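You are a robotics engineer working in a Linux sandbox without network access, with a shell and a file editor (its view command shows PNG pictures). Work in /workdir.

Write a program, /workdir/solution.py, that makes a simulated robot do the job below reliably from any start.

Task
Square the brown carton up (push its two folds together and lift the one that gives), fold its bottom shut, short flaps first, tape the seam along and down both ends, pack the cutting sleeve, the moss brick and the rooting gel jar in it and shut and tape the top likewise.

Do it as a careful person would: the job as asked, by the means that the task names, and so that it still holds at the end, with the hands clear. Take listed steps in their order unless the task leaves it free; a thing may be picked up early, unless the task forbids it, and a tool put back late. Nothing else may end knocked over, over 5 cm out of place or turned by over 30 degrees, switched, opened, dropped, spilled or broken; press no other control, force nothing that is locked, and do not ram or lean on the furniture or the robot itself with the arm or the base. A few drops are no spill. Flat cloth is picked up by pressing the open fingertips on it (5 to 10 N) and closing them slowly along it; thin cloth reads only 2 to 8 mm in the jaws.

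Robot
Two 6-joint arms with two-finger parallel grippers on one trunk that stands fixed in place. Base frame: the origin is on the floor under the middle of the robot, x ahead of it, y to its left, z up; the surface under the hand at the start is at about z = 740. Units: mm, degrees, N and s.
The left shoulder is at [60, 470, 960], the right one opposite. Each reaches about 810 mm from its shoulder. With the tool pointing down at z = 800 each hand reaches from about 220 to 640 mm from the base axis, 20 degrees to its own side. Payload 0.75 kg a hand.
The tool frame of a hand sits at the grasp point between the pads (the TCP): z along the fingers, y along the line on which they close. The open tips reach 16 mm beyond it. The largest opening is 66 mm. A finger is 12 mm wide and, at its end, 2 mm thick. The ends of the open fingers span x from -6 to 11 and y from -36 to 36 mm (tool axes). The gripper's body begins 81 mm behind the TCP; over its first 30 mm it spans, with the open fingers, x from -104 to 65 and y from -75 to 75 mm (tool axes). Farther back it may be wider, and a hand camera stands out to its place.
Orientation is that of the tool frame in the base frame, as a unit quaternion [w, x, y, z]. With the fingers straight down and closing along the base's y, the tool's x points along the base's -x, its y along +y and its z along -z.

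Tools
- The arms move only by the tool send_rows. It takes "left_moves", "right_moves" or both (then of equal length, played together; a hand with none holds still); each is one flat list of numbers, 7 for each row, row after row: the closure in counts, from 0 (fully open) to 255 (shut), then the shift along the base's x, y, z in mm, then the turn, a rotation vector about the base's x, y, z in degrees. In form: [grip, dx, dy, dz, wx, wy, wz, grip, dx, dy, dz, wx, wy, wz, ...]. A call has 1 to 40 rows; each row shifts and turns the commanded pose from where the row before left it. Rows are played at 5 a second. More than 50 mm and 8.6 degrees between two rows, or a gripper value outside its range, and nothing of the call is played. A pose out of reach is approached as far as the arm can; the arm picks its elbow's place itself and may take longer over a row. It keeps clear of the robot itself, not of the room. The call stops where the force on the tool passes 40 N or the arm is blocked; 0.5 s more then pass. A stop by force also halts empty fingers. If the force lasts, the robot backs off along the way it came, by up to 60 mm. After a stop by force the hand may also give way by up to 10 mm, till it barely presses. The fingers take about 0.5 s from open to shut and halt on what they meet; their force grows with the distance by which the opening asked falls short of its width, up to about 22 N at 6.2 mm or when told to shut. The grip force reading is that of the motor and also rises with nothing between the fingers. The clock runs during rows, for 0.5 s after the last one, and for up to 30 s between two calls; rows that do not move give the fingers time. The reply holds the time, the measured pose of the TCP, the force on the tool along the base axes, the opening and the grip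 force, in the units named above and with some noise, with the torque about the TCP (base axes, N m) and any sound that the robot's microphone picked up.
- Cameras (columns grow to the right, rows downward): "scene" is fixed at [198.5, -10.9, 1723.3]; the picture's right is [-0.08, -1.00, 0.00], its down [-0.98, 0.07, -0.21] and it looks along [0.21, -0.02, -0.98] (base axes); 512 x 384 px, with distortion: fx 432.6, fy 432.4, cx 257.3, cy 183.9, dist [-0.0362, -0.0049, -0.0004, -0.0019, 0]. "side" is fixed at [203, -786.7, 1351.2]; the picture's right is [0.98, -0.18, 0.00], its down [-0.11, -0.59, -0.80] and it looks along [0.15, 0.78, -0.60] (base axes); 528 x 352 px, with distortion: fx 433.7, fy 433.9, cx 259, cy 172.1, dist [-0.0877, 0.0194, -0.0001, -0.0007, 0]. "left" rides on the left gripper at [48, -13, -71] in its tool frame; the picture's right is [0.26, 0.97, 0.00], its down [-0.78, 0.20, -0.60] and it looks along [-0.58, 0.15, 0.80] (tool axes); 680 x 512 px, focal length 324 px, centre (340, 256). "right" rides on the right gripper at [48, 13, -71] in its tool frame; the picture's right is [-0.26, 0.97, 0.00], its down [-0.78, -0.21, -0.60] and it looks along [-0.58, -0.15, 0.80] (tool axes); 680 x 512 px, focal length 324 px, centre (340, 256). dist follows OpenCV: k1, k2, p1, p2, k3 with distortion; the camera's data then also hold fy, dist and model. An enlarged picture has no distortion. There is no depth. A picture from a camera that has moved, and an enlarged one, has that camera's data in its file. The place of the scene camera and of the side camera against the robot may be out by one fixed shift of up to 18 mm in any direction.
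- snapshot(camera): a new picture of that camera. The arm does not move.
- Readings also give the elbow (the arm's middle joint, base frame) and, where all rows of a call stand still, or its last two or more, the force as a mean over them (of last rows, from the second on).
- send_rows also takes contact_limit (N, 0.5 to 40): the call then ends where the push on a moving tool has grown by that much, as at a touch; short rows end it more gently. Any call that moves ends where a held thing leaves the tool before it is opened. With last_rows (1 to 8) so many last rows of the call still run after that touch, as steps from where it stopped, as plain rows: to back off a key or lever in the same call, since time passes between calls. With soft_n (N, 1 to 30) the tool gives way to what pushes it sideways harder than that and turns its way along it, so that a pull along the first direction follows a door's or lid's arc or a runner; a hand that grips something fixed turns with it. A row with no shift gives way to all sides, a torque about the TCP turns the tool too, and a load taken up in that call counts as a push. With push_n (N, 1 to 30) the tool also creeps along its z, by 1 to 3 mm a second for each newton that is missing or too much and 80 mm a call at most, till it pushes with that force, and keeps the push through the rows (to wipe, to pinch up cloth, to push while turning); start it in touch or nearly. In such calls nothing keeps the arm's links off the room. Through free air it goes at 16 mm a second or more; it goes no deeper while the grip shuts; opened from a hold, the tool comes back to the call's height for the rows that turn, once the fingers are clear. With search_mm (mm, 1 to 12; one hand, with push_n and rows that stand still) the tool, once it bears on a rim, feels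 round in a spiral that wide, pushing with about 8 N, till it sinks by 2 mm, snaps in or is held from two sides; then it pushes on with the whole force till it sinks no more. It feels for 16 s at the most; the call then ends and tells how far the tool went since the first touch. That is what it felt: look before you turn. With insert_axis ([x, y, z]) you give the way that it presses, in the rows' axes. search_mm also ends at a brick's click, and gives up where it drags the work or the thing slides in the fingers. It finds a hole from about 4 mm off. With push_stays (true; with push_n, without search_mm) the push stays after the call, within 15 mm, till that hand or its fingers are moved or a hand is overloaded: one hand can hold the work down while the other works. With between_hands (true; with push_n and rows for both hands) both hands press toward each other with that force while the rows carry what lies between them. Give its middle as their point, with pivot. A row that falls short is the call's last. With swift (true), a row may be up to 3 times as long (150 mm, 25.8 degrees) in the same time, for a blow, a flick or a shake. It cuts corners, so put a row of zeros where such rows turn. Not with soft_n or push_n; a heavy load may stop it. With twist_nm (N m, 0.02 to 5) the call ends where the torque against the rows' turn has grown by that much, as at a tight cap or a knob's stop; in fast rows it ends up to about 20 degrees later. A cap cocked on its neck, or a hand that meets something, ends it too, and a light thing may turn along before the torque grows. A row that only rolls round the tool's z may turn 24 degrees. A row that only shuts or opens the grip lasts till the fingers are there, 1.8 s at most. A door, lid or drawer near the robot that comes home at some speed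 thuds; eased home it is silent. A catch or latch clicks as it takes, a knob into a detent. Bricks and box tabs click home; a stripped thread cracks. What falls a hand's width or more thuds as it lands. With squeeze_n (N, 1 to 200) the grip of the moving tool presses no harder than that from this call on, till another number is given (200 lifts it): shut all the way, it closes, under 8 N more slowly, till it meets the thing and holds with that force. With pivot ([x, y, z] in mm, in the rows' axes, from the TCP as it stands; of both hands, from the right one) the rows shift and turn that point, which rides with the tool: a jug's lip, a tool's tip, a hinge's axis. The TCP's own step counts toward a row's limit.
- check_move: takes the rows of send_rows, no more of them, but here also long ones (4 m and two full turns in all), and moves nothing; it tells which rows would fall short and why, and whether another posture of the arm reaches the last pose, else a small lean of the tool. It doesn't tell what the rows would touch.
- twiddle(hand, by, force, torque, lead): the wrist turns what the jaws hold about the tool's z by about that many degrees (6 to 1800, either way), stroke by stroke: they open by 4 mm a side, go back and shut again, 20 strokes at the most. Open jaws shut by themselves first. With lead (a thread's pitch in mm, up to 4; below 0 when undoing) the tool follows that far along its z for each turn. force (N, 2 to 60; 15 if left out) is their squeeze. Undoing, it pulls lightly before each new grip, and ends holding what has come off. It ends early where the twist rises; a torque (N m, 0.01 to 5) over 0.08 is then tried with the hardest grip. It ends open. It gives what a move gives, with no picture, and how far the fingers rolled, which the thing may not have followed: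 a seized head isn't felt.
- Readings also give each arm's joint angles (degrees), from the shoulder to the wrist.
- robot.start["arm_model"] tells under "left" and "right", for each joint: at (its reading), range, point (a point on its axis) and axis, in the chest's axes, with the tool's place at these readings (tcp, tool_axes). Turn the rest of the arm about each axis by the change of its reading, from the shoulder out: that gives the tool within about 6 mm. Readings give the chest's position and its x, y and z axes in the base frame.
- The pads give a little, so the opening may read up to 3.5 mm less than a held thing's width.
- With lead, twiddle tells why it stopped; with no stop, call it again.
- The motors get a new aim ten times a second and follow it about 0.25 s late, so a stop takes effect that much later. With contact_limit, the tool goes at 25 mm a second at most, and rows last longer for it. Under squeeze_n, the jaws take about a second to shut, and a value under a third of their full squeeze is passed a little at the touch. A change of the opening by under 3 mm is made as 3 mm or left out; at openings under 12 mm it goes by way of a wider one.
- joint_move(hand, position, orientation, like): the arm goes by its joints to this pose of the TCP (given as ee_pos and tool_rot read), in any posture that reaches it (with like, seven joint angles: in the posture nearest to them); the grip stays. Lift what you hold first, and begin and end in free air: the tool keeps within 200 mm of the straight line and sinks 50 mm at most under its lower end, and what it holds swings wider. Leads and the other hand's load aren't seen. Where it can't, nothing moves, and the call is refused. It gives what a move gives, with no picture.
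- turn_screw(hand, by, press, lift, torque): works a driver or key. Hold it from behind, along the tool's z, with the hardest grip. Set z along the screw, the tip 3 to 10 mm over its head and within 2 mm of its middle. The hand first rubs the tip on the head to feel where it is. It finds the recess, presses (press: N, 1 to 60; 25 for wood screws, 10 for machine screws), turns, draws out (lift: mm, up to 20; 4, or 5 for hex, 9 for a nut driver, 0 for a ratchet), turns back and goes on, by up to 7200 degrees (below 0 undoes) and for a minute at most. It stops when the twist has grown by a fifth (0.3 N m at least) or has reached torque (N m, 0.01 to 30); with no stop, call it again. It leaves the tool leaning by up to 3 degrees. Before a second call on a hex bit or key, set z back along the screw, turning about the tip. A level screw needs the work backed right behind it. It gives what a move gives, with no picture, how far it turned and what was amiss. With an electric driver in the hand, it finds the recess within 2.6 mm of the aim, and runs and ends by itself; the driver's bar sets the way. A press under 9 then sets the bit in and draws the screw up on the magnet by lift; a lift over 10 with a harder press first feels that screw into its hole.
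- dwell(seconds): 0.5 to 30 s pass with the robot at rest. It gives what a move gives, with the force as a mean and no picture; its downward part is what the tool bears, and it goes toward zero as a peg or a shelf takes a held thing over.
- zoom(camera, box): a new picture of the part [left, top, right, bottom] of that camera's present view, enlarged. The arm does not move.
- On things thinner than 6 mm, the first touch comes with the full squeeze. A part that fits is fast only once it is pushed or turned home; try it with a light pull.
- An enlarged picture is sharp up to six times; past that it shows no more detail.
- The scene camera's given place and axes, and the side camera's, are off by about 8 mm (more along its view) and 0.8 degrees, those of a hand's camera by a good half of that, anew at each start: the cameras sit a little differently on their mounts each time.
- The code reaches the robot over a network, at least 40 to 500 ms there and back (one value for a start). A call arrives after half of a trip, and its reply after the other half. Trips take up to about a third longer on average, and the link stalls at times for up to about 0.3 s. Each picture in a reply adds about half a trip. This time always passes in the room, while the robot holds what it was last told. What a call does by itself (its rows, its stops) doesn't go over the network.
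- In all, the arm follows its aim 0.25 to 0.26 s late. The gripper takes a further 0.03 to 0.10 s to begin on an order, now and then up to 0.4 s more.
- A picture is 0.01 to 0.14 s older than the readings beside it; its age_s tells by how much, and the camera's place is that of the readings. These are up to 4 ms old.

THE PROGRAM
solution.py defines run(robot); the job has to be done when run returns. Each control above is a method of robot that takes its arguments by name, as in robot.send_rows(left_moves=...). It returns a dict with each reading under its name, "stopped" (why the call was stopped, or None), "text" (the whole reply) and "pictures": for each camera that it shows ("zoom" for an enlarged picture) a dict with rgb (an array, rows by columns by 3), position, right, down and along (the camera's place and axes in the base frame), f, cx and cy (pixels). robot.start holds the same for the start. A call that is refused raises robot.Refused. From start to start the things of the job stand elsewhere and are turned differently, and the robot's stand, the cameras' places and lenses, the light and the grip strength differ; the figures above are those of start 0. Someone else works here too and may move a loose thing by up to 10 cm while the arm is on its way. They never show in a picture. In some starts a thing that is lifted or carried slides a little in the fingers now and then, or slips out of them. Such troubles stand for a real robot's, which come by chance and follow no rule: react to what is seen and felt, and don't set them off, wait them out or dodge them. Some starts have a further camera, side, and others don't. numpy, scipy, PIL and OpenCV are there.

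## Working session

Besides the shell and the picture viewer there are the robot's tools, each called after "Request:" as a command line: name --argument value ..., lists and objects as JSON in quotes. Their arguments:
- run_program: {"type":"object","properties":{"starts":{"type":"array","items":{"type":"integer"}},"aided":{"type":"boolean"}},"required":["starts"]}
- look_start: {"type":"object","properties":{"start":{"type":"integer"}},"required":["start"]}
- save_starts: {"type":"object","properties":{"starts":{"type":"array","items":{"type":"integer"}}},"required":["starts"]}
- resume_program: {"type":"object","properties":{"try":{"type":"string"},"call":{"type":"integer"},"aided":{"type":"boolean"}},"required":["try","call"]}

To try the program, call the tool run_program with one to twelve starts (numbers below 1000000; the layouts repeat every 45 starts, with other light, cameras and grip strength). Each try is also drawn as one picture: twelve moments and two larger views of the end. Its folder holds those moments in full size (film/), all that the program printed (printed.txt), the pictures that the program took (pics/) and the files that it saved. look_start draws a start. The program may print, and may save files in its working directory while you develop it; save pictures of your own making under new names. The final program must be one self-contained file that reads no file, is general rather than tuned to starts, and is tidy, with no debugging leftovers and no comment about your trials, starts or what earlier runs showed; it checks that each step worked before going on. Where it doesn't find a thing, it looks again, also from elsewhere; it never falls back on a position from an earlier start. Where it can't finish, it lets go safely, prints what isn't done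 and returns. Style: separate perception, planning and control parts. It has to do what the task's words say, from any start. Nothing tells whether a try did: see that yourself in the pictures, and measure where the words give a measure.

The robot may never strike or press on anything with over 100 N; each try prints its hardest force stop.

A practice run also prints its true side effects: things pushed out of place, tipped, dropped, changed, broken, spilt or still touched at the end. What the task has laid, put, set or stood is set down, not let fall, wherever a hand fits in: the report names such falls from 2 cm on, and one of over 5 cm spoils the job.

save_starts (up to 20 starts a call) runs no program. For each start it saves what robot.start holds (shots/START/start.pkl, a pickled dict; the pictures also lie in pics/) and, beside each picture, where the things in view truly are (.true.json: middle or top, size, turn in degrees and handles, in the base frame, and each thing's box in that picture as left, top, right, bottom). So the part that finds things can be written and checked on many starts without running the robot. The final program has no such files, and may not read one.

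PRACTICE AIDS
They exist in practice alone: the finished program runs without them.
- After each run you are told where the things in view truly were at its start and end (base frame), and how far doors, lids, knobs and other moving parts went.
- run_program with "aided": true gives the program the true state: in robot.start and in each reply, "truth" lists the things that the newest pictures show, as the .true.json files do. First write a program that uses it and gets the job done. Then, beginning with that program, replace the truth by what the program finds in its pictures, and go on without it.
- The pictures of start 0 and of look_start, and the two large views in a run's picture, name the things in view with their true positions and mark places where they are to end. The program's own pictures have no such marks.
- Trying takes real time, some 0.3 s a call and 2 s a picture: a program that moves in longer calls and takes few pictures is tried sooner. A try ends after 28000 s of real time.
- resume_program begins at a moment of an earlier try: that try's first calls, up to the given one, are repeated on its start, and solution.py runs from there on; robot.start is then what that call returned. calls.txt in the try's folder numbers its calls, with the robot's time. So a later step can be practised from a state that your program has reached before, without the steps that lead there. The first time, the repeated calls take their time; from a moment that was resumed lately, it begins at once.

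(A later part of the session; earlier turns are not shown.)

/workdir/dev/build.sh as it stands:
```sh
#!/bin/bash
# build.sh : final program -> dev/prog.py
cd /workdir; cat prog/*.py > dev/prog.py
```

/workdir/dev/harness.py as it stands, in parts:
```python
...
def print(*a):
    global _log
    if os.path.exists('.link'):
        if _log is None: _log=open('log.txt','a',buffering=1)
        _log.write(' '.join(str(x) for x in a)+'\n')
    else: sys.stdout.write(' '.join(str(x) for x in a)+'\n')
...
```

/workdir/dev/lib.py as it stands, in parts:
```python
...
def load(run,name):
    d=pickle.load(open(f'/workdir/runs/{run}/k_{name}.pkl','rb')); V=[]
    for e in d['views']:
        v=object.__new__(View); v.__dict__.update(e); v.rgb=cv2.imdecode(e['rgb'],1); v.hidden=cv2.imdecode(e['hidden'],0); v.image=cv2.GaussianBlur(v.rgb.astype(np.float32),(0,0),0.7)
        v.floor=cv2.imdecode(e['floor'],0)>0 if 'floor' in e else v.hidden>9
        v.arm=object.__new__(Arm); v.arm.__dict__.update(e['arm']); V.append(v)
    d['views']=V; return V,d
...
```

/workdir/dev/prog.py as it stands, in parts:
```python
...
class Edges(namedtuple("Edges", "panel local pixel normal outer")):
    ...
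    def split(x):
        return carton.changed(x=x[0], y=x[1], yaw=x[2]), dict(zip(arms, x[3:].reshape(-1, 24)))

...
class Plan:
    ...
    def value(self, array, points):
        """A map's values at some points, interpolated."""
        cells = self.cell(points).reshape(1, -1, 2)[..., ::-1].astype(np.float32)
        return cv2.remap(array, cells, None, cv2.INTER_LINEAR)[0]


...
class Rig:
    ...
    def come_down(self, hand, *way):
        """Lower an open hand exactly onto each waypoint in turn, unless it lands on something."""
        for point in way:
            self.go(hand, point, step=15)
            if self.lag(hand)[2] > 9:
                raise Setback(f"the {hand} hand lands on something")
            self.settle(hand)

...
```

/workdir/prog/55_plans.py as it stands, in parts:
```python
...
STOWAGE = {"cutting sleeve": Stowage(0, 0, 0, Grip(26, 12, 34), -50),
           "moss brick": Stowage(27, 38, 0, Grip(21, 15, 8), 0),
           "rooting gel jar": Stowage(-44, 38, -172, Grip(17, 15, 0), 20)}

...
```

View /workdir/runs/120_start100/film.png

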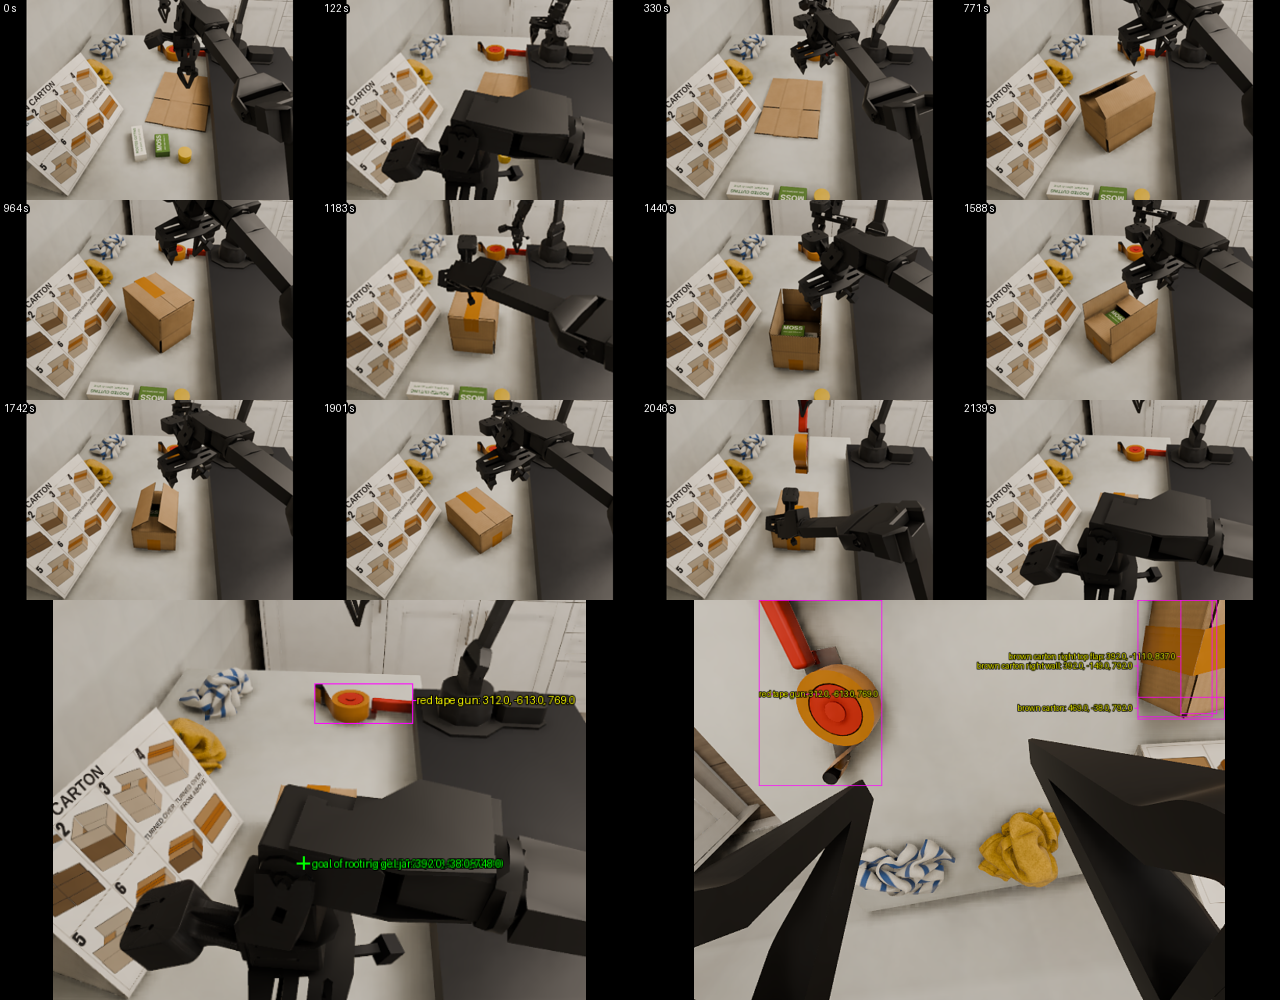

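```bash
cd /workdir && python - <<'E'
import pickle,glob,re
fs=sorted(glob.glob('runs/120_start100/k_*.pkl'),key=lambda f:int(re.search(r'k_.(\d+)',f).group(1)))
last=None
for f in fs:
    n=int(re.search(r'k_.(\d+)',f).group(1))
    if n<600: continue
    T=pickle.load(open(f,'rb'))['truth']
    s=[(k,T[k]['centre'],T[k].get('tilt'),T[k].get('yaw')) for k in ('rooting gel jar','moss brick','cutting sleeve')]
    if s!=last: print(f.split('/')[-1],s)
    last=s
E
sed -n '636,662p' runs/120_start100/calls.txt | cut -c1-200; ls runs/120_start100/pics | tail -100 | head -30
```

```text
k_o601.pkl [('rooting gel jar', [284.0, 248.0, 760.0], 0, -83.0), ('moss brick', [372.0, 248.0, 756.0], 0, 0.0), ('cutting sleeve', [379.0, 27.0, 763.0], 0, 1.0)]
k_h622.pkl [('rooting gel jar', [284.0, 248.0, 760.0], 0, -83.0), ('moss brick', [392.0, 29.0, 957.0], 1, -180.0), ('cutting sleeve', [379.0, 27.0, 763.0], 0, 1.0)]
k_o630.pkl [('rooting gel jar', [284.0, 248.0, 760.0], 0, -83.0), ('moss brick', [398.0, 26.0, 798.0], 0, -179.0), ('cutting sleeve', [379.0, 27.0, 763.0], 0, 1.0)]
k_h649.pkl [('rooting gel jar', [348.0, 29.0, 961.0], 0, -114.0), ('moss brick', [398.0, 26.0, 798.0], 0, -179.0), ('cutting sleeve', [379.0, 27.0, 763.0], 0, 1.0)]
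k_o657.pkl [('rooting gel jar', [327.0, 28.0, 805.0], 88, -90.0), ('moss brick', [410.0, 27.0, 798.0], 0, -179.0), ('cutting sleeve', [383.0, 26.0, 763.0], 0, 2.0)]
k_o672.pkl [('rooting gel jar', [323.0, -15.0, 805.0], 88, -91.0), ('moss brick', [406.0, -17.0, 798.0], 0, 180.0), ('cutting sleeve', [378.0, -17.0, 763.0], 0, 1.0)]
k_o687.pkl [('rooting gel jar', [326.0, -15.0, 805.0], 88, -91.0), ('moss brick', [410.0, -18.0, 798.0], 0, 180.0), ('cutting sleeve', [382.0, -18.0, 763.0], 0, 0.0)]
k_o700.pkl [('rooting gel jar', [341.0, 28.0, 805.0], 88, -134.0), ('moss brick', [394.0, -38.0, 798.0], 0, 137.0), ('cutting sleeve', [373.0, -19.0, 763.0], 0, -42.0)]
k_o713.pkl [('rooting gel jar', [457.0, 27.0, 771.0], 88, 2.0), ('moss brick', [369.0, -50.0, 798.0], 0, 90.0), ('cutting sleeve', [369.0, -22.0, 763.0], 0, -89.0)]
k_o727.pkl [('rooting gel jar', [461.0, 28.0, 771.0], 88, 2.0), ('moss brick', [373.0, -49.0, 798.0], 0, 90.0), ('cutting sleeve', [373.0, -21.0, 763.0], 0, -89.0)]
k_o740.pkl [('rooting gel jar', [419.0, 35.0, 771.0], 88, 46.0), ('moss brick', [410.0, -82.0, 798.0], 0, 135.0), ('cutting sleeve', [390.0, -62.0, 763.0], 0, -44.0)]
k_o753.pkl [('rooting gel jar', [346.0, 32.0, 771.0], 88, 92.0), ('moss brick', [424.0, -56.0, 798.0], 0, -180.0), ('cutting sleeve', [395.0, -56.0, 763.0], 0, 1.0)]
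k_o803.pkl [('rooting gel jar', [346.0, 46.0, 771.0], 88, 93.0), ('moss brick', [425.0, -40.0, 798.0], 0, -178.0), ('cutting sleeve', [398.0, -42.0, 763.0], 0, 3.0)]
k_o818.pkl [('rooting gel jar', [295.0, -26.0, 771.0], 88, 136.0), ('moss brick', [412.0, -35.0, 798.0], 0, -135.0), ('cutting sleeve', [392.0, -55.0, 763.0], 0, 46.0)]
k_o831.pkl [('rooting gel jar', [312.0, -112.0, 771.0], 88, -170.0), ('moss brick', [388.0, -23.0, 798.0], 0, -81.0), ('cutting sleeve', [393.0, -51.0, 763.0], 0, 99.0)]
k_o844.pkl [('rooting gel jar', [358.0, -151.0, 771.0], 88, -134.0), ('moss brick', [366.0, -34.0, 798.0], 0, -45.0), ('cutting sleeve', [386.0, -53.0, 763.0], 0, 136.0)]
k_o857.pkl [('rooting gel jar', [437.0, -140.0, 771.0], 88, -89.0), ('moss brick', [360.0, -53.0, 798.0], 0, 0.0), ('cutting sleeve', [388.0, -52.0, 763.0], 0, -179.0)]
k_g887.pkl [('rooting gel jar', [437.0, -141.0, 771.0], 88, -89.0), ('moss brick', [360.0, -53.0, 797.0], 0, 0.0), ('cutting sleeve', [388.0, -53.0, 762.0], 0, -179.0)]
k_o913.pkl [('rooting gel jar', [437.0, -124.0, 771.0], 88, -89.0), ('moss brick', [360.0, -37.0, 797.0], 0, 0.0), ('cutting sleeve', [388.0, -36.0, 763.0], 0, -179.0)]
636 1448.3 s snapshot
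637 1453.3 s send_rows
638 1454.2 s send_rows
639 1454.2 s snapshot
640 1456.1 s send_rows
641 1456.9 s send_rows
642 1457.7 s send_rows
643 1458.5 s send_rows
644 1459.5 s send_rows
645 1460.4 s send_rows
646 1463.8 s send_rows
647 1469.6 s send_rows
648 1470.4 s send_rows
649 1470.5 s snapshot
650 1475.8 s send_rows
651 1478.3 s send_rows
652 1481.3 s send_rows
653 1485.1 s send_rows
654 1485.2 s snapshot
655 1487.8 s send_rows
656 1487.9 s snapshot
657 1489.0 s snapshot
658 1492.7 s send_rows
659 1492.8 s snapshot
660 1494.7 s send_rows
661 1494.8 s snapshot
662 1502.0 s send_rows
791_right.json
791_right.png
794_left.json
794_left.png
796_right.json
796_right.png
797_scene.json
797_scene.png
801_right.json
801_right.png
814_left.json
814_left.png
820_left.json
820_left.png
821_scene.json
821_scene.png
824_left.json
824_left.png
825_scene.json
825_scene.png
830_left.json
830_left.png
831_scene.json
831_scene.png
844_left.json
844_left.png
846_right.json
846_right.png
847_scene.json
847_scene.png
```

```bash
cd /workdir && cat > dev/t_pk.py <<'E'
import pickle,glob,re,sys,numpy as np
def num(f): return int(re.search(r'k_.(\d+)',f).group(1))
rows=[]
for d in sorted(glob.glob('/workdir/runs/1*_start*')):
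    if int(d.split('/')[-1].split('_')[0])<int(sys.argv[1]): continue
    try: L=open(d+'/log.txt').read()
    except: continue
    m=re.search(r'## pack the goods call (\d+)',L); e=re.search(r'## fold the top shut call (\d+)',L)
    if not m or not e: continue
    a,b=int(m.group(1)),int(e.group(1))
    fs=[f for f in sorted(glob.glob(d+'/k_o*.pkl'),key=num) if a<num(f)<=b]
    seq=[]
    for f in fs:
        T=pickle.load(open(f,'rb'))['truth']
        if 'brown carton inside' not in T and 'inside' not in T: continue
        ins=T.get('inside',T.get('brown carton inside')); c=np.array(ins.get('centre',ins.get('top')))
        o=[]
        for k in('cutting sleeve','moss brick','rooting gel jar'):
            p=np.array(T[k]['centre'])-c
            o.append((int(p[0]),int(p[1]),T[k]['tilt']) if abs(p[1])<100 else None)
        seq.append(o)
    br=next((s[1] for s in seq if s[1]),None)
    print(d.split('/')[-1],'brick first',br,'end',seq[-1] if seq else None)
E
python dev/t_pk.py 107 | cut -c1-150
```

```text
107_start45 brick first (28, -4, 0) end [(5, -3, 1), (27, -4, 1), (-43, -4, 1)]
107_start46 brick first (25, -1, 1) end [(2, 0, 1), (24, -1, 1), (-46, -2, 1)]
107_start47 brick first (31, 0, 1) end [(3, -2, 1), (30, -1, 1), (-43, 3, 1)]
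107_start48 brick first (29, 2, 1) end [(4, -3, 1), (27, 2, 1), (-44, 0, 1)]
107_start50 brick first (29, 1, 1) end [(4, -3, 1), (27, 1, 1), (-43, -3, 1)]
107_start53 brick first (28, -3, 1) end [(4, -1, 1), (27, -3, 1), (-50, 1, 1)]
107_start71 brick first (24, -4, 0) end [(3, 0, 0), (23, -4, 0), (-45, -4, 0)]
111_start11 brick first (31, 4, 1) end [(5, 0, 1), (30, 4, 1), (-45, 0, 1)]
111_start12 brick first (30, -3, 1) end [(3, -2, 1), (28, -3, 1), (-42, 0, 1)]
111_start14 brick first (27, -1, 1) end [(3, 2, 1), (26, -1, 1), (-49, 0, 1)]
111_start15 brick first (28, 0, 0) end [(4, -1, 1), (27, 0, 1), (-43, 0, 1)]
111_start16 brick first (27, 0, 1) end [(3, -1, 1), (25, 0, 1), (-46, 0, 1)]
111_start17 brick first (30, -3, 1) end [(3, 2, 1), (29, -3, 1), (-44, 2, 1)]
111_start18 brick first (32, 0, 1) end [(4, 0, 1), (30, -1, 1), (-44, -4, 1)]
111_start19 brick first (27, -3, 1) end [(2, -1, 1), (26, -3, 1), (-42, -2, 1)]
111_start20 brick first (30, 1, 0) end [(5, 0, 0), (29, 1, 0), (-47, 2, 0)]
111_start22 brick first (29, -27, 75) end [(4, 12, 0), (27, -28, 77), (-43, -32, 78)]
111_start23 brick first (30, 1, 1) end [(5, -2, 1), (28, 1, 1), (-49, -3, 1)]
111_start9 brick first (28, 1, 0) end [(3, 1, 0), (27, 1, 0), (-42, 1, 0)]
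113_start24 brick first (28, -2, 1) end [(3, -3, 1), (27, -2, 1), (-44, -1, 1)]
113_start25 brick first (26, -1, 1) end [(4, 1, 1), (25, -1, 1), (-43, -1, 1)]
113_start27 brick first (31, 0, 1) end [(3, -2, 1), (29, 0, 1), (-45, -1, 1)]
113_start29 brick first (29, -4, 1) end [(3, -4, 1), (27, -4, 1), (-42, -4, 1)]
113_start30 brick first (24, 2, 1) end [(3, -4, 1), (23, 2, 1), (-43, 1, 1)]
113_start31 brick first (28, -1, 1) end [(4, 0, 1), (27, -1, 1), (-44, 0, 1)]
113_start32 brick first (31, 0, 1) end [(3, 0, 1), (29, 0, 1), (-42, -1, 1)]
113_start34 brick first (26, -2, 1) end [(3, -1, 1), (25, -2, 1), (-43, -2, 1)]
113_start35 brick first (31, 0, 1) end [(3, -4, 1), (29, 0, 1), (-45, -6, 1)]
113_start36 brick first (26, 0, 1) end [(3, -1, 1), (24, 0, 1), (-44, -2, 1)]
119_start38 brick first (27, 0, 1) end [(3, 0, 1), (26, 0, 1), (-47, 0, 1)]
119_start40 brick first (29, 1, 1) end [(4, -6, 1), (28, 1, 1), (-44, 1, 1)]
119_start42 brick first (28, -1, 1) end [(4, -1, 1), (27, -1, 1), (-45, -3, 1)]
119_start43 brick first (29, -1, 0) end [(3, -4, 0), (28, -1, 0), (-44, -2, 0)]
119_start44 brick first (29, 0, 1) end [(4, -3, 1), (28, 0, 1), (-41, -1, 1)]
119_start55 brick first (27, -1, 1) end [(4, -1, 1), (26, -2, 1), (-43, -2, 1)]
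119_start67 brick first (27, 0, 1) end [(3, -1, 1), (26, 0, 1), (-44, 0, 1)]
119_start73 brick first (27, -3, 0) end [(2, -4, 0), (26, -3, 0), (-48, -5, 0)]
119_start78 brick first (30, 0, 0) end [(2, -1, 0), (29, 0, 0), (-47, 1, 0)]
119_start79 brick first (30, 0, 1) end [(3, 0, 1), (30, 0, 1), (-43, -1, 1)]
119_start82 brick first (31, 2, 1) end [(4, 2, 1), (29, 2, 1), (-49, 0, 1)]
119_start90 brick first (28, -2, 1) end [(4, -3, 1), (27, -2, 1), (-45, -3, 1)]
120_start100 brick first (24, -3, 0) end [(5, -2, 0), (32, -1, 0), (-51, 0, 88)]
120_start101 brick first (30, -1, 1) end [(3, 1, 1), (29, -1, 1), (-45, -2, 1)]
120_start102 brick first (30, -1, 0) end [(3, 0, 0), (29, -1, 0), (-47, 1, 0)]
120_start91 brick first (32, -1, 1) end [(5, -1, 1), (30, -1, 1), (-43, -1, 1)]
120_start92 brick first (29, 0, 1) end [(3, 0, 1), (28, -1, 1), (-41, -1, 1)]
120_start93 brick first (28, 1, 1) end [(3, 0, 1), (26, 1, 1), (-43, -3, 1)]
120_start94 brick first (31, -3, 1) end [(1, -2, 1), (29, -4, 1), (-44, -1, 1)]
120_start95 brick first (29, -3, 0) end [(4, -2, 0), (28, -3, 0), (-43, -1, 0)]
120_start96 brick first (31, -1, 1) end [(3, 0, 1), (29, -1, 1), (-42, -2, 1)]
120_start97 brick first (28, 1, 1) end [(4, -2, 1), (26, 1, 1), (-44, -3, 1)]
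120_start98 brick first (29, -2, 1) end [(3, -3, 1), (28, -2, 1), (-45, -4, 1)]
120_start99 brick first (27, 0, 1) end [(2, -4, 1), (26, 0, 1), (-45, 1, 1)]
```

```bash
cd /workdir && cat prog/44_goods.py
```

```text
# ======================================================================================
# Perception: the goods and the tape gun
# ======================================================================================

class Plan:
    """What several views show on a level plane, as a map seen from above."""

    CELL, TURN = 2.0, 6

    def __init__(self, views, middle, reach, screens=None):
        steps = np.arange(-reach, reach + 1, self.CELL)
        self.points = middle + np.stack(np.meshgrid(steps, steps, [0.0], indexing="ij"), axis=-1)[:, :, 0]
        self.tones, self.shown = [], []
        for view in views:
            pixels = view.project(self.points)
            shown = view.shows(pixels) & (unit(view.eye - self.points)[..., 2] > 0.35) & (view.depth(self.points) > 40)
            if screens is not None:
                shown &= (screens.hits(view.eye, self.points.reshape(-1, 3)) > 1).reshape(shown.shape)
            self.tones.append(view.tone(view.sample(pixels)))
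            self.shown.append(cv2.erode(shown.astype(np.uint8), np.ones((3, 3))).astype(np.float32))
        self.count = sum(self.shown)

    def mean(self, maps):
        """The mean over the views that show each cell."""
        return sum(each * shown for each, shown in zip(maps, self.shown)) / np.maximum(self.count, 1)

    def share(self, belongs):
        return self.mean(belongs(tone) for tone in self.tones)

    def edges(self):
        """For each direction, how clearly the colour changes that way: from 0 to 1."""
        tensors = []
        for tone, shown in zip(self.tones, self.shown):
            channels = np.dstack(chroma(tone)) * np.float32((1.5, 1.0, 1.0))
            gx, gy = (cv2.Sobel(channels, cv2.CV_32F, *order, scale=1 / 8) for order in ((0, 1), (1, 0)))
            a, b = (gx * gx - gy * gy).sum(2), 2 * (gx * gy).sum(2)
            power = np.hypot(a, b) + 1e-12
            grain = max(0.008, 5 * np.sqrt(np.median(power[shown > 0]))) if shown.any() else 1.0
            tensors.append((a / power, b / power, np.sqrt(power) / (np.sqrt(power) + grain)))
        return [self.mean(strength * np.maximum(a * np.float32(cosd(2 * angle)) + b * np.float32(sind(2 * angle)), 0) ** 2
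                          for a, b, strength in tensors) for angle in range(0, 180, self.TURN)]

    def cell(self, points):
        return (points[..., :2] - self.points[0, 0, :2]) / self.CELL

    def value(self, array, points):
        """A map's values at some points, interpolated."""
        cells = self.cell(points).reshape(1, -1, 2)[..., ::-1].astype(np.float32)
        return cv2.remap(array, cells, None, cv2.INTER_LINEAR)[0]


def find_bounds(views):
    """Where the free table top ends: at its near and left edge, and at the foot of the leaflet.

    Each bound is a straight border with bare table on one side, given by its middle and the way it faces.
    """
    plan = Plan(views, vec(480, 130, TABLE), 480)
    edges, bare, (x, y, _) = plan.edges(), plan.share(is_grey), np.moveaxis(plan.points, -1, 0)

    def rate(facing, length, allowed):
        normal = heading(facing)[:2]
        inside = np.roll(bare, np.round(normal * 7).astype(int), axis=(0, 1))
        evidence = cv2.dilate(edges[round(facing / Plan.TURN) % len(edges)], np.ones((3, 3))) * inside
        half = int(length / 2 / Plan.CELL)
        line = np.zeros((2 * half + 1,) * 2, np.float32)
        cv2.line(line, *(np.round(half + s * half * normal * (1, -1)).astype(int).tolist() for s in (-1, 1)), 1)
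        score = cv2.filter2D(evidence.astype(np.float32), -1, line / line.sum(), borderType=cv2.BORDER_CONSTANT) * allowed
        return score.max(), Bound(plan.points.reshape(-1, 3)[score.argmax()], facing)

    return [max((rate(facing + turn, length, allowed) for turn in range(-20, 21, 2)), key=lambda found: found[0])
            for facing, length, allowed in ((180, 400, x < 360), (90, 300, y > 280), (0, 420, (x > 520) & (x < 860)))]


def top_outline(size, is_round):
    """The top face of a good: four stretches of outline points with their normals, and points within."""
    if is_round:
        sides = [[(heading(a) * size[0] / 2, a) for a in range(k, k + 90, 12)] for k in range(0, 360, 90)]
    else:
        sides = [[(Rz(90 * k) @ vec(size[k % 2] / 2, t * size[1 - k % 2] / 2, 0), 90 * k)
                  for t in np.linspace(-0.85, 0.85, size[1 - k % 2] // 9)] for k in range(4)]
    return sides, np.array([point * scale for side in sides for point, _ in side[::2] for scale in (0.5, 0.85)])


def find_good(name, size, views, middle, reach, screens=None):
    """The best match for a good lying with `size` near `middle`, which is on its floor, and its score."""
    good = Good(name, size, middle, 0.0)
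    margin = int(norm(size[:2]) / 2 / Plan.CELL) + 2
    plan = Plan(views, good.top, reach + margin * Plan.CELL, screens)
    colour = plan.share({"cutting sleeve": is_grey, "moss brick": is_green}.get(name, is_yellow))
    edges, (sides, within) = plan.edges(), top_outline(size, good.round)
    wide = [cv2.dilate(each, np.ones((2, 2))) for each in edges]

    def rate(read, maps, yaw):
        """`read` gives a map's value at an offset from the good's middle."""
        along = [np.mean([read(maps[round((angle + yaw) / Plan.TURN) % len(maps)], Rz(yaw) @ point)
                          for point, angle in side], axis=0) for side in sides]
        filled = np.mean([read(colour, point) for point in within @ Rz(yaw).T], axis=0)
        return np.prod(np.add(along, 0.02), axis=0) ** 0.25 * np.minimum(filled / 0.6, 1)

    def everywhere(array, offset):
        i, j = margin + np.round(offset[:2] / Plan.CELL).astype(int)
        return array[i:i + len(array) - 2 * margin, j:j + len(array) - 2 * margin]

    yaws = [0] if good.round else range(0, 180, 3)
    scores = np.array([rate(everywhere, wide, yaw) for yaw in yaws])
    k, i, j = np.unravel_index(scores.argmax(), scores.shape)
    best, score = climb(lambda x: rate(lambda array, offset: plan.value(array, x + offset)[0], edges, x[2]),
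                        [*plan.points[i + margin, j + margin, :2], yaws[k]], (1, 1, 0 if good.round else 1), 2)
    return good._replace(place=vec(*best[:2], middle[2]), yaw=best[2]), score


def lies_in(name, views, carton):
    """Whether views from above show a good's colour in the open carton."""
    plan = Plan(views, carton.centre, 130, carton.boxes())
    inside = (np.abs((plan.points - carton.centre) @ carton.R)[..., :2] < (Carton.LONG / 2 - 6, Carton.SHORT / 2 - 6)).all(axis=-1)
    colour = plan.share({"cutting sleeve": is_grey, "moss brick": is_green}.get(name, is_deep_yellow))
    return np.count_nonzero(inside & (colour > 0.4)) * Plan.CELL ** 2 > 0.3 * np.prod(Good.SIZES[name][:2])


def gun_score(views, shrink):
    """A function that tells how well a pose of the gun explains the views, or the most that it could."""
    maps = [(view, view.votes(is_red, shrink), view.votes(is_gun, shrink)) for view in views]

    def score(gun, most=False):
        handle, oranges = gun.at(Gun.HANDLE), [gun.at(body) for body in Gun.ORANGE]
        total = 0.0 if most else min(0, np.vstack([handle, *oranges])[:, 2].min() - TABLE + 6) * 400 / shrink ** 2
        for view, red, both in maps:
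            side = 1 if (view.eye - gun.p) @ gun.R[:, 2] > 0 else -1
            reds, plate = [handle, gun.at(Gun.CORES[side])], [gun.at(Gun.PLATE)] if side < 0 else []
            red, both = (np.abs(np.sign(red)),) * 2 if most else (red, both)
            total += view.tally(red, reds, plate) + view.tally(both, reds + oranges, plate)
        return total

    return score


def fit_gun(views, guesses, free=False):
    """The gun's pose near the best of some guesses, and how well it matches; only if `free` may it rise and tip."""
    coarse, fine = gun_score(views, 4), gun_score(views, 2)

    def posed(x):
        return Gun.posed(x[:3], Gun.MIDDLE, *x[3:])

    def improved(gun, score, step):
        steps = step * vec(1, 1, free, 0.6, 0.6 * free, 1.5 * free)
        return posed(climb(lambda x: score(posed(x)), np.r_[gun.at(Gun.MIDDLE), gun.angles], steps, 3)[0])

    best = improved(max((improved(gun, coarse, 10) for gun in sorted(guesses, key=coarse)[-10:]), key=coarse), fine, 2)
    return best, fine(best) / max(fine(best, most=True), 800)


def find_gun(views, *hints):
    """The gun anywhere in the views, and how well it matches them. It may lie flat, stand on its edge or lean."""
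    flat, tipped = [], list(hints)
    for view in views:
        red = (is_red(view.tone(view.image)) & (view.hidden == 0) & ~view.floor).astype(np.uint8)
        _, _, stats, centres = cv2.connectedComponentsWithStats(red)
        for i in np.argsort(-stats[1:, cv2.CC_STAT_AREA])[:1] + 1:
            ray = view.ray(centres[i])

            def at(height):
                return view.eye + ray * (TABLE + height - view.eye[2]) / min(ray[2], -0.1)

            for yaw, local in itertools.product(range(-180, 180, 20), (vec(0, 0, 0), Gun.HUB)):
                flat += [Gun.posed(at(50), local, yaw, pitch, roll).on_table() for pitch, roll in ((0, 0), (-3.5, 180))]
                tipped += [Gun.posed(at(max(30, 30 + (217 - local[0]) * sind(pitch))), local, yaw, pitch, roll)
                           for pitch in (-12, 25, 45, 70) for roll in range(0, 360, 90)]
    if not flat:
        return None, 0.0
    lying, score = fit_gun(views, flat), gun_score(views, 2)
    if lying[1] > 0.85:
        return lying
    other = fit_gun(views, tipped, free=True)
    return other if score(other[0]) > 1.15 * score(lying[0]) else lying


def find_held_gun(view, tool, guess):
    """The gun's pose in the tool, where it can slide and pivot between the pads, and how well the view matches."""
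    votes = view.votes(is_gun, 2)

    def held(x):
        """`x` is the roller's shift along the tool's x and z, and the grip's along its x."""
        R = Ry(atand(x[0] - x[2], Gun.ROLLER[0])) @ guess.R
        return Gun(guess.at(Gun.ROLLER) + vec(x[0], 0, x[1]) - R @ Gun.ROLLER, R)

    def score(x, votes=votes):
        gun = held(x).carried(*tool)
        return view.tally(votes, [gun.at(body) for body in (Gun.HANDLE, *Gun.ORANGE)]) - 0.5 * x[2] ** 2

    start = max((vec(x, z, 0) for x in range(-80, 81, 10) for z in range(-30, 41, 10)), key=score)
    best, value = climb(score, start, (4, 4, 4), 4)
    return held(best), value / max(score(best, np.abs(np.sign(votes))), 200)
```

```bash
cd /workdir && sed -i 's/Stowage(27, 38, 0/Stowage(28, 38, 0/; s/Stowage(-44, 38, -172/Stowage(-46, 38, -172/' prog/55_plans.py && grep -n "^STOWAGE" -A3 prog/55_plans.py; echo ---101; sed -n '/## make room/,/## square/p' runs/120_start101/log.txt | cut -c1-190; echo ---102; sed -n '/## square/,/## fold the bottom/p' runs/120_start102/log.txt | cut -c1-190; echo ---96; awk '/^\[3[0-9][0-9]\]|Trying/' runs/120_start96/log.txt | cut -c1-190 | head -50
```

```text
164:STOWAGE = {"cutting sleeve": Stowage(0, 0, 0, Grip(26, 12, 34), -50),
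165-           "moss brick": Stowage(28, 38, 0, Grip(21, 15, 8), 0),
166-           "rooting gel jar": Stowage(-46, 38, -172, Grip(17, 15, 0), 20)}
167-
---101
## make room for the carton call 95 t 216 robot t 213.5
[95] > put_aside cutting sleeve
[99] sleeve [554.  28. 740.] 106.5 0.57 err [-3.4  1. ] 1.0 z 759.0 tilt 0
[100] comedown lag left [1.2 2.8 2.6]
Trying to put the goods aside: the left hand lands on something.
[102] > recover
[111] EST 1 [ 412.5 -182.3  744.3 -102.4    2. ] [-0.3  0.  -0.2  0.9] 0.97
[115] sleeve [564.  101.5 740. ] 106.0 0.73 err [-3.   0.6] -0.5 z 759.0 tilt 0
[115] sleeve [563.  101.5 740. ] 106.5 0.61 err [-4.   0.6] -0.0 z 759.0 tilt 0
[115] > put_aside cutting sleeve
[119] sleeve [563.  101.5 740. ] 106.5 0.55 err [-4.   0.6] -0.0 z 759.0 tilt 0
[133] sleeve [553.  248.5 740. ] -0.5 0.57 err [-7.1 -0.5] -0.0 z 759.0 tilt 0
[133] > put_aside moss brick
[138] brick [441.5  52.5 740. ] 97.5 0.88 err [-2.1 -0.4] 1.0 z 756.0 tilt 0
[152] brick [424.5 250.5 740. ] -0.5 0.71 err [-5.6 -0.5] -0.0 z 756.0 tilt 0
[152] > put_aside rooting gel jar
[157] jar [368.5  84.  740. ] 0.0 0.84 err [-4.3 -0.5] -86.5 z 760.0 tilt 0
[162] STOPPED stopped in row 6 (left hand): the held thing left the tool; the commanded pose is now the measured one
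Trying to put the goods aside: stopped in row 6 (left hand): the held thing left the tool; the commanded pose is now the measured one.
[162] > recover
[171] EST 1 [ 412.1 -181.9  743.5 -102.4    1.9] [-1.2  0.  -0.9 -1.6] 0.94
[175] jar [366.  76. 740.] 0.0 0.8 err [-2.8 -0.5] 88.5 z 760.0 tilt 0
[175] jar [364.  79. 740.] 162.5 0.35 err [-4.8  2.5] 71.0 z 760.0 tilt 0
[175] > put_aside rooting gel jar
[180] jar [366.  76. 740.] 0.0 0.85 err [-2.8 -0.5] 88.5 z 760.0 tilt 0
[195] jar [335.  251.5 740. ] 0.0 0.68 err [-4.1 -1.2] 87.5 z 760.0 tilt 0
## square the carton up call 195 t 365 robot t 382.8
---102
## square the carton up call 133 t 247 robot t 244.0
[133] > open_up 0.6
[133] > slide_flat
[147] EST 1 [ 428.2 -110.9  743.1  -87.9    1.7] [-0.1  0.  -1.1 -0. ] 0.79
[158] STOPPED stopped in row 1 (right hand): the force on the tool passed its limit at 40 N (the readings are from after the stop); the commanded pose is now the measured one
Trying to push the carton open: stopped in row 1 (right hand): the force on the tool passed its limit at 40 N (the readings are from after the stop); the commanded pose is now the measured o
[158] > recover
[163] OFF left q [56. 26. 42.  5. 91.  1.] goal [57. 22. 53.  4. 84.  1.]
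[169] EST 1 [ 429.3 -110.3  744.2  -88.     1.9] [ 0.   0.   0.1 -0.4] 0.94
[169] > open_up 1.8
[201] EST 1 [ 429.7 -111.6  743.9  -86.9   82.7] [ 0.8  1.7 -1.2  0.6] 0.88
[201] > stand_up
[221] EST 0 [372.5 -29.7 867.7 -90.   82.4] [ 0.8  0.9 -0.2 -1.3] 0.72
## fold the bottom shut call 221 t 405 robot t 418.0
---96
[302] held [ 3.5 -1.5 20.3] [ 41.3 -33.5 234. ] 0.9 true [ 4.8 -1.  16.1] [ 42.7 -35.6 229.4]
[306] held [ 3.5 -1.5 20.2] [ 40.8 -33.5 234. ] 0.9 true [ 5.9 -0.  15.7] [ 41.7 -36.1 229.1]
[312] held [ 2.5 -1.5 20.2] [ 39.8 -33.5 234. ] 0.87 true [ 6.2 -1.3 15.3] [ 43.9 -36.7 228.5]
[314] STOPPED stopped in row 38 (right hand): the held thing left the tool; the commanded pose is now the measured one
[314] thud
Trying to tape the seam: stopped in row 38 (right hand): the held thing left the tool; the commanded pose is now the measured one.
[314] > recover
[319] OFF left q [58.  7. 58.  2. 90.  1.] goal [57.  5. 66.  4. 87. -0.]
[326] EST 0 [389.  -42.  867.4  88.9  90.3] [90.9 97.3 91.9 94.1] 0.67
[328] bare 48
[330] bare 48
[339] gun [ 232.1 -215.2  769. ] [160.  -0.   0.] 0.39 err [-117.2  -18.4  -35. ]
[339] gun [ 207.3 -188.4  923.3] [-15.2  48.  180. ] 0.41 err [-11.6 -34.   58.9]
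[345] gun [192.7 -50.9 762. ] [121.5  -3.5 180. ] 0.13 err [-101.1  213.6  -37. ]
[345] gun [ 210.6 -139.4  843.2] [ -27.1   23.5 -159. ] 0.8 err [ 0.3 -1.2  0.9]
[345] > lift_gun
[348] gun [ 210.8 -137.   843.2] [ -28.6   23.5 -159. ] 0.77 err [-0.7 -0.2  0.9]
[355] STOPPED stopped in row 7 (right hand): the held thing left the tool; the commanded pose is now the measured one
Trying to put the tape gun back: stopped in row 7 (right hand): the held thing left the tool; the commanded pose is now the measured one.
[355] > recover
[364] EST 0 [388.3 -36.  867.8  87.9  90.1] [90.4 97.3 91.  94.1] 0.68
[373] gun [ 262.1 -198.9  762. ] [143.   -3.5 180. ] 0.41 err [-70.6  44.  -34. ]
[373] gun [ 210.5 -147.9  878.2] [-27.2  31.9 180. ] 0.71 err [-14.9 -15.5  34.2]
[379] gun [239.1 -98.7 762. ] [-47.8  -3.5 180. ] 0.12 err [  1.6   9.  -34. ]
[379] gun [ 223.8 -128.4  838.4] [ -30.2   21.1 -160.5] 0.82 err [ 0.3 -0.2  2.5]
[379] > lift_gun
[382] gun [ 224.5 -126.5  838.4] [ -31.1   21.1 -160.5] 0.81 err [0.2 0.8 2.5]
[399] EST 0 [385.7 -22.3 866.7  83.2  90.2] [89.4 97.3 90.2 94.1] 0.73
[399] > turn 90
```

```bash
cd /workdir && grep -h "comedown" runs/120_start*/log.txt | sed -E 's/.*lag (left|right) *\[(.*)\]/\1 \2/' | awk '{print $1,$4}' | sort -k2 -n -r | head -8; cat runs/120_start101/printed.txt | head -20
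```

```text
right 6.9
left 6.
right 5.9
right 5.2
right 4.8
left 4.8
left 4.8
right 4.4
```

```bash
cd /workdir && sed -i 's/if self.lag(hand)\[2\] > 9:/if self.lag(hand)[2] > 10:/' prog/60_rig.py && dev/build.sh && python - <<'E'
import ast,collections,builtins
src=open('dev/prog.py').read(); t=ast.parse(src)
load=collections.Counter(); store={}
for n in ast.walk(t):
    if isinstance(n,ast.Name):
        if isinstance(n.ctx,ast.Load): load[n.id]+=1
        else: store.setdefault(n.id,n.lineno)
    elif isinstance(n,ast.Attribute):
        if isinstance(n.ctx,ast.Load): load[n.attr]+=1
        else: store.setdefault(n.attr,n.lineno)
    elif isinstance(n,(ast.FunctionDef,ast.ClassDef)): store.setdefault(n.name,n.lineno)
    elif isinstance(n,ast.arg): store.setdefault(n.arg,n.lineno)
    elif isinstance(n,(ast.Import,ast.ImportFrom)):
        for a in n.names: store.setdefault(a.asname or a.name,n.lineno)
    elif isinstance(n,ast.Constant) and isinstance(n.value,str) and n.value.isidentifier(): load[n.value]+=1
print('never read:',[(k,l) for k,l in store.items() if not load[k] and not k.startswith('__') and k!='_'])
names={n.id for n in ast.walk(t) if isinstance(n,ast.Name) and isinstance(n.ctx,ast.Load)}
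print('undefined:',[k for k in names if k not in store and not hasattr(builtins,k) and k not in {h.name for h in ast.walk(t) if isinstance(h,ast.ExceptHandler)}])
# unused args / locals per function
for f in ast.walk(t):
    if isinstance(f,ast.FunctionDef):
        L={n.id for n in ast.walk(f) if isinstance(n,ast.Name) and isinstance(n.ctx,ast.Load)}
        S={n.id for n in ast.walk(f) if isinstance(n,ast.Name) and isinstance(n.ctx,ast.Store)}|{a.arg for a in f.args.args}
        u=S-L-{'_','self','cls'}
        if u: print(f.name,f.lineno,u)
print('long lines',sum(len(l)>140 for l in src.splitlines()),max(map(len,src.splitlines())))
E
grep -n "heard\|#" dev/prog.py | grep -v "# ===\|# ----" | cut -c1-170; cat prog/10_geometry.py | sed -n 1,159p; sed -n 140,234p prog/50_motion.py
```

```text
never read: [('X', 333), ('Y', 333), ('Z', 333), ('ROLLER_RADIUS', 406), ('heard', 1837)]
undefined: []
long lines 0 140
42:# Geometry
201:# Models: the arms
320:# Models: the things
466:# Perception: pictures, and how a model is compared with them
547:        self.hidden[int(205 + 5 * opening):] = 1  # the fingers' carriages come into view as they shut
735:# Perception: the carton, and the arms' errors against it
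872:# Perception: the goods and the tape gun
1066:# Planning: free space, ways through it, and places to look from
1300:# Planning: where to work, and the waypoints of each operation
1784:# Control
1837:        self.heard, self.laden = [], set()
1881:            self.heard += re.findall(r"rip|snap|thud", " ".join(re.findall(r"heard.*", self.reply["text"])))
1998:# The job
# ======================================================================================
# Geometry
# ======================================================================================

def vec(*values):
    return np.array(values, float)


def unit(v):
    v = np.asarray(v, float)
    return v / (norm(v, axis=-1, keepdims=True) + 1e-12)


def sind(angle):
    return np.sin(np.radians(angle))


def cosd(angle):
    return np.cos(np.radians(angle))


def atand(y, x):
    return np.degrees(np.arctan2(y, x))


def wrap(angle, period=360.0):
    return (angle + period / 2) % period - period / 2


def heading(azimuth, elevation=0.0):
    return vec(cosd(azimuth) * cosd(elevation), sind(azimuth) * cosd(elevation), sind(elevation))


def about_axis(axis, angle):
    i, j = (axis + 1) % 3, (axis + 2) % 3
    R = np.zeros(np.shape(angle) + (3, 3))
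    R[..., axis, axis] = 1
    R[..., i, i] = R[..., j, j] = cosd(angle)
    R[..., j, i] = sind(angle)
    R[..., i, j] = -R[..., j, i]
    return R


def Rx(angle):
    return about_axis(0, angle)


def Ry(angle):
    return about_axis(1, angle)


def Rz(angle):
    return about_axis(2, angle)


def rotation(vector):
    return cv2.Rodrigues(np.radians(np.asarray(vector, float)))[0]


def rotation_vector(R):
    return Rotation.from_matrix(R).as_rotvec(degrees=True)


def frame(z, x):
    """The axes whose z is `z` and whose x is nearest to `x`."""
    z = unit(z)
    x = unit(np.asarray(x, float) - z * np.dot(x, z))
    return np.c_[x, np.cross(z, x), z]


def up(height):
    return vec(0, 0, height)


DOWN = frame([0, 0, -1], [-1, 0, 0])
RING = np.array([heading(angle) for angle in range(0, 360, 15)])
CUBE = np.array(list(itertools.product((-1.0, 1.0), repeat=3)))


class Boxes:
    """A set of oriented boxes, each given by its centre, axes and half sizes."""

    def __init__(self, parts=()):
        parts = list(parts)
        self.centre = np.array([p[0] for p in parts], float).reshape(-1, 3)
        self.axes = np.array([p[1] for p in parts], float).reshape(-1, 3, 3)
        self.half = np.array([p[2] for p in parts], float).reshape(-1, 3)

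    def __iter__(self):
        return zip(self.centre, self.axes, self.half)

    def __add__(self, other):
        return Boxes([*self, *other])

    def placed(self, position, R):
        return Boxes(zip(self.centre @ R.T + position, R @ self.axes, self.half))

    def points(self, index, local):
        """Points given by box number and coordinates that run from -1 to 1."""
        return self.centre[index] + np.einsum("nij,nj->ni", self.axes[index], local * self.half[index])

    def corners(self):
        return self.centre[:, None] + (CUBE * self.half[:, None]) @ self.axes.transpose(0, 2, 1)

    def distance(self, points):
        """Signed distance of each point from the nearest box."""
        flat = points.reshape(-1, 3)
        excess = np.abs((flat - self.centre[:, None]) @ self.axes) - self.half[:, None]
        each = norm(np.maximum(excess, 0), axis=2) + np.minimum(excess.max(2), 0)
        return each.min(0, initial=np.inf).reshape(points.shape[:-1])

    def hits(self, eye, points):
        """Where the ray from `eye` through each point first meets a box; 1 is at the point."""
        origin = (eye - self.centre)[:, None] @ self.axes
        way = (points - eye) @ self.axes
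        way[np.abs(way) < 1e-9] = 1e-9
        a, b = (-self.half[:, None] - origin) / way, (self.half[:, None] - origin) / way
        near, far = np.minimum(a, b).max(2), np.maximum(a, b).min(2)
        return np.where((near < far) & (far > 0), near, np.inf).min(0, initial=np.inf)


def block(low, high):
    """One box between two corners, square to the axes."""
    low, high = vec(*low), vec(*high)
    return Boxes([((low + high) / 2, np.eye(3), (high - low) / 2)])


def robust_fit(residuals, x, prior, spread, rounds=3):
    """Gauss-Newton with Cauchy weights; `residuals` are in units of their own noise."""
    x = x.copy()
    for _ in range(rounds):
        r = residuals(x)
        J = np.array([(residuals(x + 0.01 * step) - r) * 100 for step in np.diag(spread)]).T
        shift = np.zeros(len(x))
        for _ in range(4):
            weighted = J.T / (1 + (r + J @ shift) ** 2)
            shift = np.linalg.solve(weighted @ J + np.eye(len(x)), -weighted @ r - (x - prior) / spread)
        x += shift * spread
    return x


def climb(score, x, steps, halvings=4):
    """Pattern search for a local maximum; gives the best point and its score."""
    x, steps, best = np.array(x, float), np.array(steps, float), score(x)
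    for _ in range(halvings):
        for _ in range(25):
            before = best
            for step in np.diag(steps)[steps > 0]:
                for trial in (x + step, x - step):
                    value = score(trial)
                    if value > best:
                        x, best = trial, value
                        break
            if best == before:
                break
        steps /= 2
    return x, best


    return path


def plan_travel(arm, start, goal, clearance, margin=30.0):
    """Postures from `start` to `goal` between which the joints can move straight."""
    out, back = (plan_escape(arm, q, clearance, margin + 8) for q in (start, goal))
    return out[:-1] + plan_crossing(arm, out[-1], back[-1], clearance, margin) + back[-2::-1]


def plan_crossing(arm, start, goal, clearance, margin):
    """A way between two postures on which no part of the arm comes nearer to anything than at its ends, or than `margin`."""
    ends = [(q, clearance(q)[0] - 3) for q in (start, goal)]

    def free(a, b):
        line = joint_line(a, b, 20)
        needed = np.minimum(*(gaps + 0.08 * stride(q, line)[:, None] for q, gaps in ends))
        return (clearance(line) >= np.minimum(needed, margin)).all()

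    if free(start, goal):
        return [start, goal]
    random = np.random.default_rng(0)
    trees = [[[start]], [[goal]]]
    low, high = np.min([start, goal, arm.EASY_LOW], axis=0), np.max([start, goal, arm.EASY_HIGH], axis=0)
    for attempt in range(600):
        tree, other = trees[attempt % 2], trees[1 - attempt % 2]
        aim = start + (goal - start) * random.random() + random.normal(size=6) * vec(20, 20, 20, 30, 25, 30)
        branch = min(tree, key=lambda path: stride(path[-1], aim))
        reach = min(1.0, random.uniform(60, 350) / stride(branch[-1], aim))
        node = np.clip(branch[-1] + (aim - branch[-1]) * reach, low, high)
        if not free(branch[-1], node):
            continue
        tree.append(branch + [node])
        link = min(other, key=lambda path: stride(path[-1], node))
        if free(node, link[-1]):
            path = tree[-1] + link[::-1]
            return shortened(path[::-1] if attempt % 2 else path, free)
    raise Unreachable(f"no free way for the {arm.hand} arm")


def shortened(path, free):
    short, i = [path[0]], 0
    while i < len(path) - 1:
        i = next(j for j in range(len(path) - 1, i, -1) if j == i + 1 or free(path[i], path[j]))
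        short.append(path[i])
    return short


def rest_posture(arm):
    return arm.joints(vec(330, SIDE[arm.hand] * 430, 1090), DOWN)


def posture_looking(arm, target, offset, roll, spot=(0.0, -0.4)):
    """The posture with the camera at `target + offset` that shows the target at a picture spot."""
    eye, axes = arm.mount()
    sight = unit(-offset)
    R = frame(sight, [-1, 0, 0]) @ Rz(roll) @ frame(axes @ vec(*spot, 1), [1, 0, 0]).T
    return arm.joints(target + offset - R @ eye, R)


def plan_look(arm, clearance, target, azimuth, elevation, distance):
    """A roomy posture from which the camera sees `target` from about the given side."""
    rest, options = rest_posture(arm), []
    for da, de, scale, roll in itertools.product((0, -20, 20), (0, -10, 10), (1, 0.85, 1.15), range(-120, 121, 30)):
        try:
            q = posture_looking(arm, target, heading(azimuth + da, elevation + de) * distance * scale, roll)
        except Unreachable:
            continue
        options.append((abs(da) + 2 * abs(de) + 120 * abs(scale - 1) + 0.15 * np.abs(q - rest)[3:].sum() + strain(q), q))
    for _, q in sorted(options, key=lambda option: option[0]):
        if clearance(q).min() > 35:
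            return q
    raise Unreachable(f"the {arm.hand} camera finds no place to look from")


def plan_calibration(arm, clearance, target, start, random, count=14):
    """Postures that look at `target` and differ in every joint, in a short order of visit."""
    options = []
    for _ in range(4000):
        offset = heading(random.uniform(0, 360), random.uniform(35, 88)) * random.uniform(270, 430)
        try:
            q = posture_looking(arm, target, offset, random.uniform(-130, 130), random.uniform((-0.3, -0.5), (0.3, -0.2)))
        except Unreachable:
            continue
        if not strain(q) and clearance(q).min() > 55:
            options.append(q)
        if len(options) >= 150:
            break
    chosen, scale = [start], np.std(options, axis=0)
    for _ in range(count):
        chosen.append(max(options, key=lambda q: norm((q - chosen) / scale, axis=1).min()))
    for i in range(1, count):
        chosen[i:] = sorted(chosen[i:], key=lambda q: stride(q, chosen[i - 1]))
    return chosen[1:]
```

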